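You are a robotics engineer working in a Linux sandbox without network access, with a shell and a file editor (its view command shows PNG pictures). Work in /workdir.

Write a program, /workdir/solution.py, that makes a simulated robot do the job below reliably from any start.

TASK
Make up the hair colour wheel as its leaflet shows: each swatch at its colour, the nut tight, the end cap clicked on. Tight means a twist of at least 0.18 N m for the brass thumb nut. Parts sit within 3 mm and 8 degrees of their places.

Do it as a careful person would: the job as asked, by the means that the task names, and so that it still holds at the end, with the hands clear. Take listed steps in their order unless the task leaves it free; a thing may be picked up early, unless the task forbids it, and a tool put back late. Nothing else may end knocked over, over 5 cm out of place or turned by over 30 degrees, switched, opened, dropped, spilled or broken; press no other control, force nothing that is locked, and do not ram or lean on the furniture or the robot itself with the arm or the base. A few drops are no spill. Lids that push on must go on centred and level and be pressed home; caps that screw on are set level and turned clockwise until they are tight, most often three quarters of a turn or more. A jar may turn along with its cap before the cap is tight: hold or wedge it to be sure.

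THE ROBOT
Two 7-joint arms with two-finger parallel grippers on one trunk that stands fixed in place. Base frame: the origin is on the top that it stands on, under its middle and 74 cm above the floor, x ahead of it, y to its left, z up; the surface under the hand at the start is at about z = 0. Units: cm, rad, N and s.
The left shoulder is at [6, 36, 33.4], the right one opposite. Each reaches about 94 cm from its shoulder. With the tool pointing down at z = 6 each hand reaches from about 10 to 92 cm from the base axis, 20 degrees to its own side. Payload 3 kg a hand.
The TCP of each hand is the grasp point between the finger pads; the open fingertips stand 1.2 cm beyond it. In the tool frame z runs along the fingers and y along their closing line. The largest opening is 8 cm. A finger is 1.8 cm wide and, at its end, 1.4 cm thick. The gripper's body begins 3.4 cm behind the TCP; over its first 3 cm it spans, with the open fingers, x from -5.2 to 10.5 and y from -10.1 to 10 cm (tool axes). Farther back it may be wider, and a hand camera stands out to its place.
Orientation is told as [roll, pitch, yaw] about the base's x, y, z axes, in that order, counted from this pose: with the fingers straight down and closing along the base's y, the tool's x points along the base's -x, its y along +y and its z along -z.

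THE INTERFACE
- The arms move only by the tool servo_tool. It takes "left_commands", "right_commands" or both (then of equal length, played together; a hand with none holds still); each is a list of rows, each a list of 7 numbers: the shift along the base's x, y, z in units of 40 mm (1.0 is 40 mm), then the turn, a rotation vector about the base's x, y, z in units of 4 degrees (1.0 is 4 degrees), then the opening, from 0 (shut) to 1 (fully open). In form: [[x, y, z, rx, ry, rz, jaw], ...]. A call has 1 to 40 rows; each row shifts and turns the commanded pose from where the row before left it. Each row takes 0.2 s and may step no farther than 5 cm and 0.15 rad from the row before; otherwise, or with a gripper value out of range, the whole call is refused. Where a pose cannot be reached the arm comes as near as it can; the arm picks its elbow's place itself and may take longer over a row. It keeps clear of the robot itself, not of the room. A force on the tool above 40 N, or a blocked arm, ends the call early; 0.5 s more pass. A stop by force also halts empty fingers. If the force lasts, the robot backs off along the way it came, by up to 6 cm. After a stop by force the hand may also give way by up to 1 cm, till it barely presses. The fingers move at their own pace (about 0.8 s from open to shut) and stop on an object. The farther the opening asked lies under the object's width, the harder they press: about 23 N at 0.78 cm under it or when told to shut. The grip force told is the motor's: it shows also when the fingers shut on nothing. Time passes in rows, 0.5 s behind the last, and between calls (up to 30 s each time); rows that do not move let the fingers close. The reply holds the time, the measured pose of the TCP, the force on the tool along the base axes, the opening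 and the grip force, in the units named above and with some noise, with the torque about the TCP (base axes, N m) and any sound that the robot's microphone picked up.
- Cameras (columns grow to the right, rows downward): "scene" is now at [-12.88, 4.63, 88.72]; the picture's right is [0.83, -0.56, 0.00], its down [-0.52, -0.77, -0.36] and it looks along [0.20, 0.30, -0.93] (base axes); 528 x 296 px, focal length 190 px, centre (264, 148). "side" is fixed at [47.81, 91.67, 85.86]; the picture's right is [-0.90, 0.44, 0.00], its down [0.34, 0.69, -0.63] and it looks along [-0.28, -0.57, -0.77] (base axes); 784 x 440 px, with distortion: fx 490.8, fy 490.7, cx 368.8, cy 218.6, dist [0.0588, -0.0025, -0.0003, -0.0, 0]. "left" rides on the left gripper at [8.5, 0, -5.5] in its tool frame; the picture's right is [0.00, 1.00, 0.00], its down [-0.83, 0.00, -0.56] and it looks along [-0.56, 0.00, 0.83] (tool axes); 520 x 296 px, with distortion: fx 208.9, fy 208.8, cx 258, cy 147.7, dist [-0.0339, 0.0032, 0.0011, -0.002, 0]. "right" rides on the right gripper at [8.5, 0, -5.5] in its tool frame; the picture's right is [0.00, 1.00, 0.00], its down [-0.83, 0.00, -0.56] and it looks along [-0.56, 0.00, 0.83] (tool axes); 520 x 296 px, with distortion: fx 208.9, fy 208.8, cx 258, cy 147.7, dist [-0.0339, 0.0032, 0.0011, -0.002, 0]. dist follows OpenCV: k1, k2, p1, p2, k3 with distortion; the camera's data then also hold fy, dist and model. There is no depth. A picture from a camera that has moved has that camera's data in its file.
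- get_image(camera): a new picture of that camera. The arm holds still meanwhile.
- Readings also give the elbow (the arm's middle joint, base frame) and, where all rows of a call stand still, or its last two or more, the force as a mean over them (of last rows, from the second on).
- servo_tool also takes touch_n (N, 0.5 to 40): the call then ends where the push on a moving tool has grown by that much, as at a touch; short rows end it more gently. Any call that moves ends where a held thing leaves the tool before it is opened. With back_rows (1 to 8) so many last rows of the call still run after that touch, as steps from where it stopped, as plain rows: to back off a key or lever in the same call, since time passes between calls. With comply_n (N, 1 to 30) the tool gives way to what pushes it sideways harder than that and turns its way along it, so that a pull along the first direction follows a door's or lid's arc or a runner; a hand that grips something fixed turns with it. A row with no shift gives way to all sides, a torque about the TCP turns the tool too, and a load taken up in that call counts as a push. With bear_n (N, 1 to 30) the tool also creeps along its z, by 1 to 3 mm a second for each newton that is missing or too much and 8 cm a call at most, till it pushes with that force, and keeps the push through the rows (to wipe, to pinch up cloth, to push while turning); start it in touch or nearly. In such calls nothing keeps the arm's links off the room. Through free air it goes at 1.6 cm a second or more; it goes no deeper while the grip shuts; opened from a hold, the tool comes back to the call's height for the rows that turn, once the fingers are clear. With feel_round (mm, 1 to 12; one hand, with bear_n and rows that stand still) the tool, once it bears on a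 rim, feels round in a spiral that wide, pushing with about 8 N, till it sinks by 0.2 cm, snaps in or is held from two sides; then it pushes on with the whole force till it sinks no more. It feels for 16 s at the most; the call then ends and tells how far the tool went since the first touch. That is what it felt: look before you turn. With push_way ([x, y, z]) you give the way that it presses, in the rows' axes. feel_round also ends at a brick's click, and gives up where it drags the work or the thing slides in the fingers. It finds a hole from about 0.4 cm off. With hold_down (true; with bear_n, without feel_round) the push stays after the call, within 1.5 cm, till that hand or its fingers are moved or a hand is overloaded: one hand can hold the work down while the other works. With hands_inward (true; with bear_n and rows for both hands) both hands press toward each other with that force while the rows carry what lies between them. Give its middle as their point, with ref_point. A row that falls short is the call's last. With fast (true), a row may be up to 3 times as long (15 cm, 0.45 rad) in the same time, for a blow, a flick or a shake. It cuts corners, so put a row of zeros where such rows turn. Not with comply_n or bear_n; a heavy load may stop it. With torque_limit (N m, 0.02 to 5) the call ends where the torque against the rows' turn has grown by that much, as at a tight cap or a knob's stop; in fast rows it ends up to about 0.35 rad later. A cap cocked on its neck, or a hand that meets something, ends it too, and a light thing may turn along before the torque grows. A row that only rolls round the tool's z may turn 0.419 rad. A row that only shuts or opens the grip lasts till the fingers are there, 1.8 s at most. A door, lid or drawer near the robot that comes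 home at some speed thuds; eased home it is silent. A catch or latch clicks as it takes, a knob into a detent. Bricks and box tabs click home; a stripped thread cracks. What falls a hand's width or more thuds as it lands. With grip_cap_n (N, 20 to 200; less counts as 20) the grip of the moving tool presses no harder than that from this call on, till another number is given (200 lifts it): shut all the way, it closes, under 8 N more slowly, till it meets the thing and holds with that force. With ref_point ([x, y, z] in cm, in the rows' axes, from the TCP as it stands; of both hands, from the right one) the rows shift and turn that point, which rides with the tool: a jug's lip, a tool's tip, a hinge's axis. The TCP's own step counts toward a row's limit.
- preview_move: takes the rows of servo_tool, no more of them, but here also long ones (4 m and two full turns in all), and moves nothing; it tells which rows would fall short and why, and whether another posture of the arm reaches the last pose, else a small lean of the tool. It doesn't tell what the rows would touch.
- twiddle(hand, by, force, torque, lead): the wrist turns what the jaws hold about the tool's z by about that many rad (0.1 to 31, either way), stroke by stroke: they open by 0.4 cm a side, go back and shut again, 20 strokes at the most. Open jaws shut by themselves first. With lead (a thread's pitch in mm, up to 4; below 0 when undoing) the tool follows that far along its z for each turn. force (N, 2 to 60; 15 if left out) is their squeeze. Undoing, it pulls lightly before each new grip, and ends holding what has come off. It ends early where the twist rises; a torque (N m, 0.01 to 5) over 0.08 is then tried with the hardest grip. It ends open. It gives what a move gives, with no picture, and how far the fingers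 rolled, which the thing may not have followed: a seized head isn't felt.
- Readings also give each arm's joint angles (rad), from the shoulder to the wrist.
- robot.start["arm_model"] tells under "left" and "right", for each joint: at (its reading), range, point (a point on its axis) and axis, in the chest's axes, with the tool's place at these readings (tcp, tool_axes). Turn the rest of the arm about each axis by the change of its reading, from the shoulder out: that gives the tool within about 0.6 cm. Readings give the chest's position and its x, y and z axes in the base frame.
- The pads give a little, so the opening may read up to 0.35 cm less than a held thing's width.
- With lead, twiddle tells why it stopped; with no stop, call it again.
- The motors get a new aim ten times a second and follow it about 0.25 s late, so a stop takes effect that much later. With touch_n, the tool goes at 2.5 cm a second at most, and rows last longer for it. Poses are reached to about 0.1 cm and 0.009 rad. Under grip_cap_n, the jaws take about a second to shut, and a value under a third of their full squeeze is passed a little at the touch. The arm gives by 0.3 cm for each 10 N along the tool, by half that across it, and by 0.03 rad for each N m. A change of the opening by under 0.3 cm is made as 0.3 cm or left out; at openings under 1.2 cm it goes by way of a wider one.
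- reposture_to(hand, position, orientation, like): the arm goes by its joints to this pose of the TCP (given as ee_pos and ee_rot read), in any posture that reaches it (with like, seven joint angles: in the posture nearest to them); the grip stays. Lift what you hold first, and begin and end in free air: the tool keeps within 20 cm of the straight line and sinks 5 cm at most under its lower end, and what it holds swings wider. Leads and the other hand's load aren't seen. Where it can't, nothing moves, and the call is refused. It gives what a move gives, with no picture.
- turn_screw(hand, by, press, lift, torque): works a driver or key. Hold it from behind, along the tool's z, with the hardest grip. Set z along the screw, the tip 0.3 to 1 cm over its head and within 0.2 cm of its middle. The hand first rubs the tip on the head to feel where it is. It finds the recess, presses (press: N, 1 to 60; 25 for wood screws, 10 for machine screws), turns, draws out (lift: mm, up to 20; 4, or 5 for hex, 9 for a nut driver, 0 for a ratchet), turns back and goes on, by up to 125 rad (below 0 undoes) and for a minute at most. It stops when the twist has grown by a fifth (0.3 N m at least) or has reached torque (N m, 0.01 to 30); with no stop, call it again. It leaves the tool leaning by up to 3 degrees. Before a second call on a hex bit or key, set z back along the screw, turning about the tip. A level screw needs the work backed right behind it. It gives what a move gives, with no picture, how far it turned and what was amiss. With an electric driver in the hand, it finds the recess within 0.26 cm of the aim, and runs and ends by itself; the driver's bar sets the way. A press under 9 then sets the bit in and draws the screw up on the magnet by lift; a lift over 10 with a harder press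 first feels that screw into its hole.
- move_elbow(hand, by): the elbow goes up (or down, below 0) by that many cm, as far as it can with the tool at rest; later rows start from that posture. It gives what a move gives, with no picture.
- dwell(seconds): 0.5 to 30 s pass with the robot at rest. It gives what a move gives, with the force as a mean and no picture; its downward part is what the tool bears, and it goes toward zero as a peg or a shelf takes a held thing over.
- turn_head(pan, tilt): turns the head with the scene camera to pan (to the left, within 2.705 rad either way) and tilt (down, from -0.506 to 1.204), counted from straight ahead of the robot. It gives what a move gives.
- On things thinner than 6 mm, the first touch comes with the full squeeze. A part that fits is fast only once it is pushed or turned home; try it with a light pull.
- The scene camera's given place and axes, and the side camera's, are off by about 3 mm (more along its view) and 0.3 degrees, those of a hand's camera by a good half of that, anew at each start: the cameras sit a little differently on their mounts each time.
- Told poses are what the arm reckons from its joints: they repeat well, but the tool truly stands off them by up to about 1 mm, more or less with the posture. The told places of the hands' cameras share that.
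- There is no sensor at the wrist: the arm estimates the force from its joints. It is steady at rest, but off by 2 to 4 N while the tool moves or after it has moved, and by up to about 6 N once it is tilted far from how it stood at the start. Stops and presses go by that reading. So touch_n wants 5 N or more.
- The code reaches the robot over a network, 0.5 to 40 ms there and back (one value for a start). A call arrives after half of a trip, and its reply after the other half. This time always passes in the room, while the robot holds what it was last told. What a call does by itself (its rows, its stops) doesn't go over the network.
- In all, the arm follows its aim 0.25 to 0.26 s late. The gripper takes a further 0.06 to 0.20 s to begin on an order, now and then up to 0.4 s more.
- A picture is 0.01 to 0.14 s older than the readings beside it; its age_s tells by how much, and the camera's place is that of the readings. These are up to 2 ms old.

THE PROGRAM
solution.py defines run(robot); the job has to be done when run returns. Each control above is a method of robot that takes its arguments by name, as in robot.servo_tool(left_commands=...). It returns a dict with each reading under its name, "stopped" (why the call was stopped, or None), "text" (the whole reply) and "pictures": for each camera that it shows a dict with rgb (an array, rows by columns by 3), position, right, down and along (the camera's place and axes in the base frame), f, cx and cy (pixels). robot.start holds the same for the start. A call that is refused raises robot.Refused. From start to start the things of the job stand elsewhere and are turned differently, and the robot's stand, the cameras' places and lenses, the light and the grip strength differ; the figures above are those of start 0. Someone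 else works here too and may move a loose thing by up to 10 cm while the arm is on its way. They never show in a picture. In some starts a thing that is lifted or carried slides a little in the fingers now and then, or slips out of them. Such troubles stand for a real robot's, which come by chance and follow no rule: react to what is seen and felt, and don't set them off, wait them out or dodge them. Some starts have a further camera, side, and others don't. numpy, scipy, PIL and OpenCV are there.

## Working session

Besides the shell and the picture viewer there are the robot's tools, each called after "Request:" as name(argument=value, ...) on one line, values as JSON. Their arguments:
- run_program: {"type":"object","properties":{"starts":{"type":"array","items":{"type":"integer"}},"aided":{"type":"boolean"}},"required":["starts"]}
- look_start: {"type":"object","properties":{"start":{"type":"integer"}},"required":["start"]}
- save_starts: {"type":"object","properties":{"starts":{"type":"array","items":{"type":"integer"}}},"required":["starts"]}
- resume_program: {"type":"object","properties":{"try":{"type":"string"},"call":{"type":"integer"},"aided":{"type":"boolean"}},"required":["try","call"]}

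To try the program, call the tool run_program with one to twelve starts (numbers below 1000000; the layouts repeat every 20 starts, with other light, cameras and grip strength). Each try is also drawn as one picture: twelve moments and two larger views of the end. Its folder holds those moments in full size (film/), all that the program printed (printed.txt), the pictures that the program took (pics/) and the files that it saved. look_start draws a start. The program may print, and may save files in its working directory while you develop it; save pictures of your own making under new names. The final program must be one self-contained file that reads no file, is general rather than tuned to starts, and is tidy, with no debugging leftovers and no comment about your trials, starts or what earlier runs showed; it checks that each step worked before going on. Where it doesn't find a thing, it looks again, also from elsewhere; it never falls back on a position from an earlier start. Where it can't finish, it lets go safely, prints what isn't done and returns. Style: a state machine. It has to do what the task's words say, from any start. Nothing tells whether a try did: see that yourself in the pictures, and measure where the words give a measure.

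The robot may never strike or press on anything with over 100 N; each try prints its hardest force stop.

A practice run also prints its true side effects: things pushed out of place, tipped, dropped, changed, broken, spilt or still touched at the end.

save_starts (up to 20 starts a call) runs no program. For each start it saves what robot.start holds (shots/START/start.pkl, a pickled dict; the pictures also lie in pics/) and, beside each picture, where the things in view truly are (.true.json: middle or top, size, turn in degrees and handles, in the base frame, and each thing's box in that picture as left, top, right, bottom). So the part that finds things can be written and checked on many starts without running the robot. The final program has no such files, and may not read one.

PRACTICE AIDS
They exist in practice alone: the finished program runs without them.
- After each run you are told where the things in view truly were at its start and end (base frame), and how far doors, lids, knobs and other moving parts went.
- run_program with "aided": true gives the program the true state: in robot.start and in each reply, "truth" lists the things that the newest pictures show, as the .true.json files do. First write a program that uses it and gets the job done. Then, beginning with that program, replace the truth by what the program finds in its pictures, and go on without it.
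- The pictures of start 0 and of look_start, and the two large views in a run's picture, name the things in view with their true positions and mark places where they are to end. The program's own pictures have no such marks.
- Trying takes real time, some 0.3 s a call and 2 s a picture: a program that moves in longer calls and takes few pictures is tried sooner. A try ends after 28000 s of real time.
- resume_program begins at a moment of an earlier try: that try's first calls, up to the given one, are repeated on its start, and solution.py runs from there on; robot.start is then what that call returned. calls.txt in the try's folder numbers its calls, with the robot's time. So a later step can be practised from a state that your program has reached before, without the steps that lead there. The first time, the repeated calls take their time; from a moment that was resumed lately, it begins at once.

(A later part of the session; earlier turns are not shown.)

```bash
cd /workdir; cat src/00_head.py src/10_motion.py src/20_kit.py
```

```text
"""Makes up the hair colour wheel as its leaflet shows."""

import re
from typing import NamedTuple

import cv2
import numpy as np
from scipy import ndimage
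from scipy.spatial.distance import cdist
from scipy.spatial.transform import Rotation

# --------------------------------------------------------------------------------------
# Arm geometry
# --------------------------------------------------------------------------------------

HANDS = ("left", "right")
UP = np.array([0.0, 0.0, 1.0])
TOOL_DOWN = np.diag([-1.0, 1.0, -1.0])
MIRROR = np.array([1.0, -1.0, 1.0])         # the left arm moves as the right one's mirror image
CAMERA_MOUNT = np.array([8.5, 0.0, -5.5])
SHOULDER = np.array([6.0, -36.0, 33.4])
ELBOW_OFFSET, UPPER_ARM, FOREARM, WRIST_OFFSET, WRIST_TO_TCP = 8.25, 31.6, 38.4, 8.8, 20.7
JOINT_LOW = np.array([-2.862, -1.727, -2.862, 0.105, -2.862, -0.575, -3.647])
JOINT_HIGH = np.array([2.862, 1.727, 2.862, 3.036, 2.862, 3.124, 2.076])
PARKED = np.array([-1.6, -0.35, 0.0, 2.2, 0.0, 1.3, -0.8])


def other(hand):
    return HANDS[1 - HANDS.index(hand)]


def wrap(angle):
    return (angle + np.pi) % (2 * np.pi) - np.pi


def heading(yaw):
    return np.array([np.cos(yaw), np.sin(yaw), 0.0])


def plane_turn(angle, i, j):
    """Rotation matrices that turn axis i toward axis j."""
    angle = np.asarray(angle, float)
    out = np.zeros(angle.shape + (3, 3))
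    out[..., 3 - i - j, 3 - i - j] = 1
    out[..., i, i] = out[..., j, j] = np.cos(angle)
    out[..., j, i] = np.sin(angle)
    out[..., i, j] = -np.sin(angle)
    return out


def rot_x(angle):
    return plane_turn(angle, 1, 2)


def rot_y(angle):
    return plane_turn(angle, 2, 0)


def rot_z(angle):
    return plane_turn(angle, 0, 1)


def tool_axes(yaw, lean=0.0):
    """Fingers down, camera looking toward yaw; a positive lean lifts the camera over the TCP."""
    return rot_z(yaw) @ rot_y(lean) @ TOOL_DOWN


def link_frames(hand, q):
    """Origins (n, 7, 3) and axes (n, 7, 3, 3) of the links; the last link's frame is the tool's."""
    q = np.atleast_2d(q)
    axes, turned = [], np.eye(3)
    for joint in range(7):
        turned = turned @ (rot_y if joint % 2 else rot_z)(q[:, joint])
        axes.append(turned)
    shoulder = np.broadcast_to(SHOULDER, (len(q), 3))
    elbow = shoulder + axes[2] @ np.array([ELBOW_OFFSET, 0, UPPER_ARM])
    wrist = elbow + axes[3] @ np.array([-ELBOW_OFFSET, 0, FOREARM])
    tcp = wrist + axes[5] @ np.array([-WRIST_OFFSET, 0, WRIST_TO_TCP])
    origins = np.stack([shoulder, shoulder, elbow, elbow, wrist, wrist, tcp], 1)
    axes = np.stack(axes, 1)
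    if hand == "left":
        return origins * MIRROR, axes * np.outer(MIRROR, MIRROR)
    return origins, axes


def tool_pose(hand, q):
    origins, axes = link_frames(hand, q)
    return origins[0, -1], axes[0, -1]


def postures(hand, place, axes, count=130):
    """All joint angles that put the tool at a pose, sampled over the last joint."""
    if hand == "left":
        place, axes = place * MIRROR, axes * np.outer(MIRROR, MIRROR)
    q7 = np.linspace(JOINT_LOW[6], JOINT_HIGH[6], count)
    axes6 = axes @ rot_z(-q7)
    reach = place - WRIST_TO_TCP * axes[:, 2] + WRIST_OFFSET * axes6[:, :, 0] - SHOULDER
    upper, fore = np.hypot(ELBOW_OFFSET, UPPER_ARM), np.hypot(ELBOW_OFFSET, FOREARM)
    bend = ((reach ** 2).sum(1) - upper ** 2 - fore ** 2) / (2 * upper * fore)
    q4 = (np.arccos(np.clip(bend, -1, 1))
          + np.arctan2(ELBOW_OFFSET, UPPER_ARM) + np.arctan2(ELBOW_OFFSET, FOREARM))
    reach4 = rot_y(-q4) @ np.array([ELBOW_OFFSET, 0, UPPER_ARM]) + [-ELBOW_OFFSET, 0, FOREARM]
    reach6 = np.einsum("nij,ni->nj", axes6, reach)
    swing = reach4[:, 2] / np.hypot(reach6[:, 0], reach6[:, 2])
    valid = (abs(bend) < 1) & (abs(swing) < 1)
    found = []
    for wrist_sign in (1, -1):
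        q6 = np.arctan2(-reach6[:, 0], reach6[:, 2]) + wrist_sign * np.arccos(np.clip(swing, -1, 1))
        q6 = wrap(q6 - 1.5) + 1.5
        reach5 = np.einsum("nij,nj->ni", rot_y(q6), reach6)
        q5 = wrap(-np.arctan2(reach5[:, 1], reach5[:, 0]) + np.arctan2(reach4[:, 1], reach4[:, 0]))
        axes3 = axes6 @ rot_y(-q6) @ rot_z(-q5) @ rot_y(-q4)
        for sign in (1, -1):
            q1 = np.arctan2(sign * axes3[:, 1, 2], sign * axes3[:, 0, 2])
            q2 = sign * np.arccos(np.clip(axes3[:, 2, 2], -1, 1))
            q3 = np.arctan2(sign * axes3[:, 2, 1], -sign * axes3[:, 2, 0])
            found.append(np.stack([q1, q2, q3, q4, q5, q6, q7], 1)[valid])
    q = np.vstack(found)
    return q[((q > JOINT_LOW) & (q < JOINT_HIGH)).all(1)]


def follow(hand, q, place, axes):
    """Carries postures to a nearby pose with the least joint motion; also tells which arrive."""
    q = np.array(q, float)
    for step in range(9):
        origins, links = link_frames(hand, q)
        shift = (place - origins[:, -1]) / 30
        turn = Rotation.from_matrix(axes @ links[:, -1].transpose(0, 2, 1)).as_rotvec()
        miss = np.hstack([shift, turn])
        size = np.linalg.norm(miss, axis=1, keepdims=True)
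        if size.max() < 1e-3 or step == 8:
            break
        hinges = np.stack([links[:, j, :, 2 - j % 2] for j in range(7)], 1)
        if hand == "left":
            hinges = hinges * np.array([-1, 1, -1, 1, -1, 1, -1])[:, None]
        jacobian = np.concatenate([np.cross(hinges, origins[:, -1:] - origins) / 30, hinges], 2)
        normal = jacobian.transpose(0, 2, 1) @ jacobian + 1e-4 * np.eye(6)
        miss *= np.minimum(1, 0.15 / (size + 1e-9))
        q += (jacobian @ np.linalg.solve(normal, miss[..., None]))[..., 0]
    return q, size[:, 0] < 3e-3


# --------------------------------------------------------------------------------------
# Keeping clear: the robot as spheres (link, x, y, z, radius), the room as simple solids
# --------------------------------------------------------------------------------------

def beads(link, start, end, radius, count=2):
    return [(link, *point, radius) for point in np.linspace(start, end, count)]


BODY = np.array(
    beads(0, (0, 0, -17), (0, -2, -8), 6.3) + beads(0, (0, -1, 0), (0, -7.5, 0), 6.0)
    + beads(1, (0, 3, 0), (0, 7.5, 0), 6.0) + beads(1, (0, 3, 7), (0, 0, 17), 5.9, 3)
    + beads(2, (-8.2, 0, -11), (-7, 1, -6), 5.6) + beads(2, (0, 2, 0), (0, 6, 0), 5.5)
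    + beads(3, (0, -2, 0), (0, -6, 0), 5.8) + beads(3, (-7, -1, 6), (-8.2, 0, 11), 5.6)
    + beads(4, (0, 0, -22), (0, 3, -18), 5.5) + beads(4, (0, 6, -13), (0, 8, -6), 3.9)
    + beads(4, (0, 4.5, 0), (0, 8, 0), 4.8) + beads(5, (0, 0, 0), (-4, 0, 0), 5.4)
    + beads(5, (-8.8, 0, -3.5), (-8.8, 0, 1), 4.6) + beads(6, (0, 0, -15.5), (0, 0, -12.5), 4.8)
    + beads(6, (0, -6.5, -12.5), (0, 6.5, -12.5), 2.2) + beads(6, (0, -7.8, -9), (0, 7.8, -9), 2.6, 5)
    + beads(6, (0, -8, -5.6), (0, 8, -5.6), 2.2, 6) + beads(6, (-4.1, 0, -5.7), (-4.1, 0, -7.5), 1.6)
    + beads(6, (5, 0, -8), (5, 0, -8), 1.2, 1) + beads(6, (9.2, 0, -6.3), (9.2, 0, -6.3), 1.9, 1)
    + beads(6, (0, -3, -2), (0, 3, -2), 1.2) + beads(6, (0, -2, 0), (0, 2, 0), 1.0))
LINK, RADIUS = BODY[:, 0].astype(int), BODY[:, 4]
MOVING, HAND_LINK = LINK >= 2, LINK == 6
HULL = np.array([(x, y, -3.4) for x in (-1.9, 1.9) for y in np.linspace(-10, 10, 11)]
                + [(x, y, z) for x, z in ((-5.2, -4.5), (8.0, -4.7), (10.6, -4.7)) for y in (-2, 0, 2)])
FIXED = np.array(
    [bead for y in (35.3, -35.3) for bead in
     beads(0, (6, y, 0), (6, y, 6), 10.0) + beads(0, (6, y, 12), (6, y, 12), 9.4, 1)
     + beads(0, (-3, y - 1, 3), (-3, y + 1, 3), 9.5)]
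    + beads(0, (0, 0, 1), (0, 0, 5), 6.2) + beads(0, (0, 0, 10), (-10, 0, 11), 4.6, 4)
    + beads(0, (-0.5, 0, 14), (-11, 0, 78), 3.6, 14) + beads(0, (-11, 0, 88), (-11, 0, 88), 11, 1))[:, 1:]
NEAR, FAR = np.nonzero((LINK[:, None] <= 1) & (LINK >= 4) | (LINK[:, None] == 2) & (LINK >= 5))
LOAD = np.array([[0, 0, 0.5], [4, 0, 0.5], [-4, 0, 0.5], [0, 4, 0.5], [0, -4, 0.5]])
LEAFLET_WIDTH, LEAFLET_HEIGHT, LEAFLET_LEAN = 42.0, 26.5, np.radians(30)
WORK_SPAN = 57.0    # the kit lies within this distance of the wheel; beyond it are other people's things


def body_spheres(hand, q):
    origins, axes = link_frames(hand, q)
    offsets = BODY[:, 1:4] * (MIRROR if hand == "left" else 1)
    centres = origins[:, LINK] + np.einsum("nkij,kj->nki", axes[:, LINK], offsets)
    return centres, origins[:, -1], axes[:, -1]


def sphere_gaps(centres, radii, others, other_radii):
    """For each posture, the least gap between its spheres and some standing spheres."""
    gaps = cdist(centres.reshape(-1, 3), others) - other_radii
    return (gaps.min(1).reshape(centres.shape[:2]) - radii).min(1)


def strain(q, slack):
    """Ranks postures: roomy ones with the shoulder, the elbow and the wrist at ease come out lowest."""
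    twist = abs(q[:, [0, 1, 2, 4]]) @ [0.1, 0.3, 0.15, 0.4] + 6 * np.maximum(q[:, 3] - 2.7, 0)
    return twist + 0.5 * np.maximum(3.5 - slack, 0) + 2.5 * np.maximum(1.5 - slack, 0)


class Room:
    """What the arms must keep clear of, as far as it is known."""

    def __init__(self):
        self.leaflet = None     # the middle of its front edge, heading toward its back
        self.post = None
        self.dead_ends = []     # (hand, place, axes) that the tool turned out not to get to
        self.rng = np.random.default_rng(0)

    def unseen_gap(self, points):
        """The gap to what may stand where the table has not been looked over."""
        x, y, z = np.moveaxis(points, -1, 0)
        gap = np.minimum(np.maximum(z - LEAFLET_HEIGHT, 40 - x), z - 12)
        return gap if self.leaflet is None else np.maximum(gap, WORK_SPAN - abs(y - self.post[1]))

    def leaflet_gap(self, points):
        if self.leaflet is None:
            return self.unseen_gap(points)
        local = (points - self.leaflet.place) @ rot_z(self.leaflet.yaw)
        face = np.maximum(local[..., 2] * np.sin(LEAFLET_LEAN) - local[..., 0] * np.cos(LEAFLET_LEAN),
                          local[..., 2] - LEAFLET_HEIGHT)
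        side = abs(local[..., 1]) - LEAFLET_WIDTH / 2
        return np.hypot(np.maximum(face, 0), np.maximum(side, 0)) + np.minimum(np.maximum(face, side), 0)

    def margins(self, hand, q, other_q, travelling=False):
        """By how many cm each posture (columns) keeps each margin (rows); below zero it does not."""
        q = np.atleast_2d(q)
        centres, tcp, axes = body_spheres(hand, q)
        moving, radii = centres[:, MOVING], RADIUS[MOVING]
        x, y, z = np.moveaxis(moving, -1, 0)
        gaps = [
            (np.linalg.norm(centres[:, NEAR] - centres[:, FAR], axis=2)
             - RADIUS[NEAR] - RADIUS[FAR]).min(1) - 2.1,
            sphere_gaps(moving, radii, FIXED[:, :3], FIXED[:, 3]),
            sphere_gaps(moving, radii, body_spheres(other(hand), other_q)[0][0], RADIUS) - 2.2,
            (self.leaflet_gap(moving) - radii - 0.7).min(1) / (3.5 if travelling else 1.3),
            (z - radii)[:, ~HAND_LINK[MOVING]].min(1) - 4,
            4 * ((tcp[:, 2:] + axes[:, 2] @ HULL.T).min(1) - 0.3),
            (np.min([72 - x, x + 50, 88 - z], 0) - radii).min(1),
            (np.maximum(abs(y), x + 4) - radii).min(1),     # never round behind the trunk
            25 * np.minimum(q - JOINT_LOW, JOINT_HIGH - q).min(1),
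        ]
        if travelling:
            load = tcp[:, None] + np.einsum("nij,kj->nki", axes, LOAD)
            lowest = np.concatenate([load - 1.5 * UP, moving - radii[:, None] * UP], 1)
            gaps += [lowest[..., 2].min(1) - 2.5, self.leaflet_gap(load).min(1) - 1.5,
                     (self.unseen_gap(moving) - radii).min(1) / 2.5,
                     sphere_gaps(load, -1.0, FIXED[:, :3], FIXED[:, 3]), -8 * axes[:, 2, 2]]
            if self.post is not None:
                aside = np.linalg.norm(lowest[..., :2] - self.post[:2], axis=2)
                gaps += [np.maximum(aside - 6, lowest[..., 2] - 7.5).min(1),
                         np.maximum(aside - 13, lowest[..., 2] - 3.8).min(1)]
        return np.array(gaps)

    def slack(self, hand, q, other_q, travelling=False):
        return self.margins(hand, q, other_q, travelling).min(0)

    def stances(self, hand, path, other_q):
        """Postures at the first of two poses from which the tool gets to the second, with their slack."""
        found = [(np.zeros((0, 7)), np.zeros(0))]
        if any(hand == tried and np.linalg.norm(path[1][0] - place) < 1 and np.linalg.norm(path[1][1] - axes) < 0.2
               for tried, place, axes in self.dead_ends):
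            return found[0]
        for first in (1, 0):
            q = postures(hand, *path[first])
            slack = self.slack(hand, q, other_q) if len(q) else np.zeros(0)
            q, slack = q[slack > 0], slack[slack > 0]
            if not len(q):
                break
            moved, arrived = follow(hand, q, *path[1 - first])
            slack = np.minimum(slack, self.slack(hand, moved, other_q))
            usable = arrived & (abs(moved - q).max(1) < 0.9) & (slack > 0)
            found.append(((moved if first else q)[usable], slack[usable]))
            if (slack[usable] > 1.5).any():
                break
        return tuple(np.concatenate(column) for column in zip(*found))

    def route(self, hand, start, goal, other_q):
        """Joint-space waypoints from start to goal, joined by clear straight moves, or None."""
        ends = np.array([start, goal])
        at_ends = np.minimum(self.margins(hand, ends, other_q, True) - 0.2, 0.1)

        def clear(a, b):
            """The margins grow from what the ends leave to 2 cm away from them."""
            steps = np.linspace(a, b, int(abs(b - a).max() / 0.04) + 2)
            away = abs(steps[:, None] - ends).max(2)
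            needed = np.minimum(2.0, (at_ends[:, None] + 2.0 * away).min(2))
            return all((self.margins(hand, steps[k::4], other_q, True) > needed[:, k::4]).all()
                       for k in (2, 0, 1, 3) if k < len(steps))

        if clear(start, goal):
            return [goal]
        middle = ends.mean(0)
        for spread in (0.2, 0.4, 0.7):
            vias = middle + self.rng.normal(0, spread, (300, 7))
            vias = vias[self.slack(hand, vias, other_q, True) > 2.5]
            length = np.linalg.norm(vias - start, axis=1) + np.linalg.norm(vias - goal, axis=1)
            origins, axes = link_frames(hand, vias)
            lofty = 4 * axes[:, -1, 2, 2] + 0.06 * origins[:, -1, 2]
            for via in vias[np.argsort(length + lofty)[:25]]:
                if clear(start, via) and clear(via, goal):
                    return [via, goal]
        return self.grow_route(ends, clear)

    def grow_route(self, ends, clear):
        """Grows a random tree from either end till they meet, then cuts the corners."""
        trees = [[[ends[0]]], [[ends[1]]]]

        def extend(tree, target, stride):
            branch = min(tree, key=lambda path: np.linalg.norm(path[-1] - target))
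            step = target - branch[-1]
            node = branch[-1] + step * min(1, stride / (np.linalg.norm(step) + 1e-9))
            if not clear(branch[-1], node):
                return None
            tree.append(branch + [node])
            return node

        for attempt in range(1200):
            side = attempt % 2
            target = ends[0] + (ends[1] - ends[0]) * self.rng.random() + self.rng.normal(0, 1, 7)
            node = extend(trees[side], target, self.rng.uniform(0.3, 1.2))
            if node is None:
                continue
            if extend(trees[1 - side], node, 99) is not None:
                path, short = trees[0][-1] + trees[1][-1][::-1][1:], [0]
                while short[-1] < len(path) - 1:
                    short.append(next(k for k in range(len(path) - 1, short[-1], -1)
                                      if k == short[-1] + 1 or clear(path[short[-1]], path[k])))
                return [path[k] for k in short[1:]]
            extend(trees[1 - side], node, 0.6)
        return None


# --------------------------------------------------------------------------------------
# Driving the arms
# --------------------------------------------------------------------------------------

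class Setback(Exception):
    """A step did not go as meant; the state machine decides what to try next."""


class Impasse(Setback):
    """A setback after which there is nothing left to try."""


class Arms:
    """The robot's calls in cm and rotation matrices, with the newest readings."""

    def __init__(self, robot, room):
        self.robot, self.room = robot, room
        self.reading, self.sounds = robot.start, ""
        self.jaw = {hand: self.gap(hand) for hand in HANDS}

    def call(self, control, **arguments):
        try:
            self.reading = getattr(self.robot, control)(**arguments)
        except self.robot.Refused as refusal:
            raise Setback(f"{control} was refused: {refusal}") from None
        self.sounds += "".join(line for line in self.reading["text"].splitlines() if line.startswith("heard"))
        return self.reading

    def place(self, hand):
        return np.array(self.reading[f"{hand}_ee_pos"], float)

    def axes(self, hand):
        return Rotation.from_euler("xyz", self.reading[f"{hand}_ee_rot"]).as_matrix() @ TOOL_DOWN

    def joints(self, hand):
        return np.array(self.reading[f"{hand}_joint angles"], float)

    def gap(self, hand):
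        return float(self.reading[f"{hand}_finger_gap"])

    def rows(self, hand, path, stride=2.0):
        """The rows that take the tool through some poses, along straight lines."""
        rows, here = [], (self.place(hand), self.axes(hand))
        for place, axes in path:
            axes = here[1] if axes is None else axes
            shift, turn = place - here[0], Rotation.from_matrix(axes @ here[1].T).as_rotvec()
            count = int(np.ceil(max(np.linalg.norm(shift) / stride, np.linalg.norm(turn) / 0.12, 1e-6)))
            count = min(count, 40 // len(path))
            row = np.append(np.append(shift, np.degrees(turn)) / (4 * count), np.clip(self.jaw[hand] / 8, 0, 1))
            rows += [row.tolist()] * count
            here = place, axes
        return rows

    def servo(self, hand, rows, **options):
        return self.call("servo_tool", **{f"{hand}_commands": rows}, **options)

    def can_slide(self, hand, path):
        reply = self.robot.preview_move(**{f"{hand}_commands": self.rows(hand, path, 1.0)})
        return "fall short" not in reply["text"]

    def slide(self, hand, place, axes=None, stride=2.0, **options):
        """Moves the tool along a straight line; tells whether it ran without a stop."""
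        return not self.servo(hand, self.rows(hand, [(place, axes)], stride), **options)["stopped"]

    def move(self, hand, place, axes=None):
        """Like slide, but goes on after a stop: the tool has to get there."""
        for _ in range(3):
            self.slide(hand, place, axes)
            if np.linalg.norm(self.place(hand) - place) < 0.6:
                return
        raise Setback(f"the {hand} hand is held up")

    def set_jaw(self, hand, width):
        self.jaw[hand] = width
        if not self.slide(hand, self.place(hand)):
            self.slide(hand, self.place(hand))

    def feel(self, hand, **options):
        """Bears down where the tool stands."""
        self.servo(hand, self.rows(hand, [(self.place(hand), None)] * 8), **options)

    def travel(self, hand, goal):
        """Takes the arm through free air to a posture; tells whether it got there."""
        start = self.joints(hand)
        route = self.room.route(hand, start, goal, self.joints(other(hand)))
        return route is not None and all(self.swing(hand, *leg) for leg in zip([start] + route, route))

    def swing(self, hand, start, goal):
        """One straight joint move, in pieces where the tool would stray or the move is refused."""
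        path = link_frames(hand, np.linspace(start, goal, 21))[0][:, -1]
        stray = np.linalg.norm(path - np.linspace(path[0], path[-1], 21), axis=1).max()
        place, axes = tool_pose(hand, goal)
        direct = stray < 14 and path[:, 2].min() > path[[0, -1], 2].min() - 3
        if not (direct and self.reposture(hand, place, axes, goal)):
            if abs(goal - start).max() > 0.25:
                return self.swing(hand, start, (start + goal) / 2) and self.swing(hand, (start + goal) / 2, goal)
            self.slide(hand, place, axes)
        if self.reading["stopped"]:
            raise Setback(f"the {hand} arm was stopped on its way ({self.reading['stopped']})")
        return np.linalg.norm(self.place(hand) - place) < 1.5

    def reposture(self, hand, place, axes, like):
        angles = Rotation.from_matrix(axes @ TOOL_DOWN).as_euler("xyz")
        try:
            self.call("reposture_to", hand=hand, position=place.tolist(),
                      orientation=angles.tolist(), like=like.tolist())
        except Setback:
            return False
        return True

    def park(self, hand):
        if np.linalg.norm(self.place(hand) - tool_pose(hand, PARKED)[0]) > 3:
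            if not any(self.travel(hand, PARKED) for _ in range(2)):
                raise Setback(f"there is no clear way back for the {hand} arm")

    def try_to_go(self, hand, poses):
        """Brings the tool to the first pose, in a posture from which the second can be reached."""
        q, slack = self.room.stances(hand, poses, self.joints(other(hand)))
        rank = strain(q, slack) + 0.25 * np.linalg.norm(q - self.joints(hand), axis=1)
        for _ in range(3):
            if not np.isfinite(rank).any():
                break
            goal = q[np.argmin(rank)]
            if self.travel(hand, goal):
                return True
            rank[abs(q - goal).max(1) < 0.7] = np.inf
        self.room.dead_ends.append((hand, *poses[-1]))
        return False

    def go(self, hand, poses):
        if not self.try_to_go(hand, poses):
            raise Setback(f"there is no clear way for the {hand} arm")


# --------------------------------------------------------------------------------------
# The kit (cm)
# --------------------------------------------------------------------------------------

COLOURS = ("black", "brown", "red", "orange", "gold", "white", "grey", "blue", "green", "purple")
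POCKET_STEP = -2 * np.pi / len(COLOURS)     # the pockets follow each other clockwise
WHEEL_RADIUS, PLATE_TOP, POST_TOP, POCKET_RADIUS = 12.8, 1.6, 7.2, 5.54
SWATCH_LENGTH, SWATCH_MIDDLE = 6.8, 2.2     # the middle is counted from that of its head
# A swatch's pitch and the height of its head's middle: upright, on a side, on its back, on the other side.
SWATCH_RESTS = ((0, 0.8), (-0.09, 0.83), (0.28, 1.1), (-0.09, 0.83))


class Pose(NamedTuple):
    """Where a thing stands: the middle of its foot (a swatch: of its head's) and its heading."""
    place: np.ndarray
    yaw: float = 0.0
    roll: float = 0     # by how many quarter turns about its heading it has tipped over

    def carry(self, points):
        return self.place + np.asarray(points, float) @ rot_z(self.yaw).T

    @property
    def on_wheel(self):
        return self.place[2] > 0.5

    def is_near(self, pose):
        return (np.linalg.norm(self.place - pose.place) < 1.5 and abs(wrap(self.yaw - pose.yaw)) < 0.25
                and self.roll == pose.roll)


class Part(NamedTuple):
    name: str
    width: float        # where the fingers take it
    height: float
    radius: float       # of its footprint
    grip_foot: float    # how far the fingertips stay above its foot
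    seat: float         # the height of its foot once it is fitted

    @property
    def is_swatch(self):
        return self.name in COLOURS

    @property
    def rolls(self):
        """The ways in which it can lie; the cap also rests on its chamfer."""
        return {"disc": (0,), "sleeve": (0, 1), "nut": (0, 1, 2), "cap": (0, 1, 1.5, 2)}.get(self.name, (0, 1, 2, 3))

    def is_round(self, roll):
        """Whether it is the same at every heading."""
        return not self.is_swatch and roll % 2 == 0

    def tipped(self, points, roll):
        """Where some points of it come to be when it tips over and rests on the table."""
        pitch, height = SWATCH_RESTS[roll] if self.is_swatch else (0, self.radius if roll % 2 else self.height / 2)
        return (points - self.height / 2 * UP) @ (rot_y(pitch) @ rot_x(roll * np.pi / 2)).T + height * UP

    def top(self, roll):
        return 2 * self.tipped(self.height / 2 * UP, roll)[2]

    def footprint(self, pose):
        """Upright cylinders (x, y, top, radius) that cover it."""
        if self.is_swatch:
            cylinders = [(-0.5, 0, 1.6, 0.8), (0.5, 0, 1.6, 0.8), (1.8, 0, 1.3, 0.8), (3.2, 0, 1.1, 1.1), (4.5, 0, 0.7, 1.3)]
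        elif self == DISC:
            cylinders = [(0, 0, self.height, self.width / 2), (0, 0, 0.4, self.radius)]
        else:
            cylinders = [(0, 0, self.top(pose.roll), self.radius)]
        cylinders = np.array(cylinders)
        return np.column_stack([pose.carry(cylinders[:, :3]), cylinders[:, 3]])

    def home(self, wheel):
        if not self.is_swatch:
            return Pose(wheel.place + self.seat * UP)
        yaw = wheel.yaw + POCKET_STEP * COLOURS.index(self.name)
        return Pose(wheel.place + POCKET_RADIUS * heading(yaw) + self.seat * UP, yaw)


SLEEVE = Part("sleeve", 2.2, 1.6, 1.1, 0.5, 1.6)
SWATCHES = tuple(Part(colour, 1.5, 1.6, 1.3, 0.6, 1.6) for colour in COLOURS)
DISC = Part("disc", 3.4, 1.6, 5.0, 0.6, 3.2)
NUT = Part("nut", 2.75, 1.4, 1.4, 0.5, 4.8)
CAP = Part("cap", 1.7, 1.7, 0.85, 0.3, 6.3)
PARTS = (SLEEVE, *SWATCHES, DISC, NUT, CAP)     # in the leaflet's order


class Scene:
    """Where the wheel and the parts were last seen."""

    def __init__(self):
        self.wheel = None
        self.loose = {}
        self.fitted = []

    def clutter(self, without):
        """Upright cylinders that cover the wheel and all parts but one."""
        poses = {part: part.home(self.wheel) for part in self.fitted} | self.loose
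        wheel = [(*self.wheel.place[:2], PLATE_TOP, WHEEL_RADIUS), (*self.wheel.place[:2], POST_TOP, 0.4)]
        return np.vstack([wheel] + [part.footprint(pose) for part, pose in poses.items() if part != without])
```

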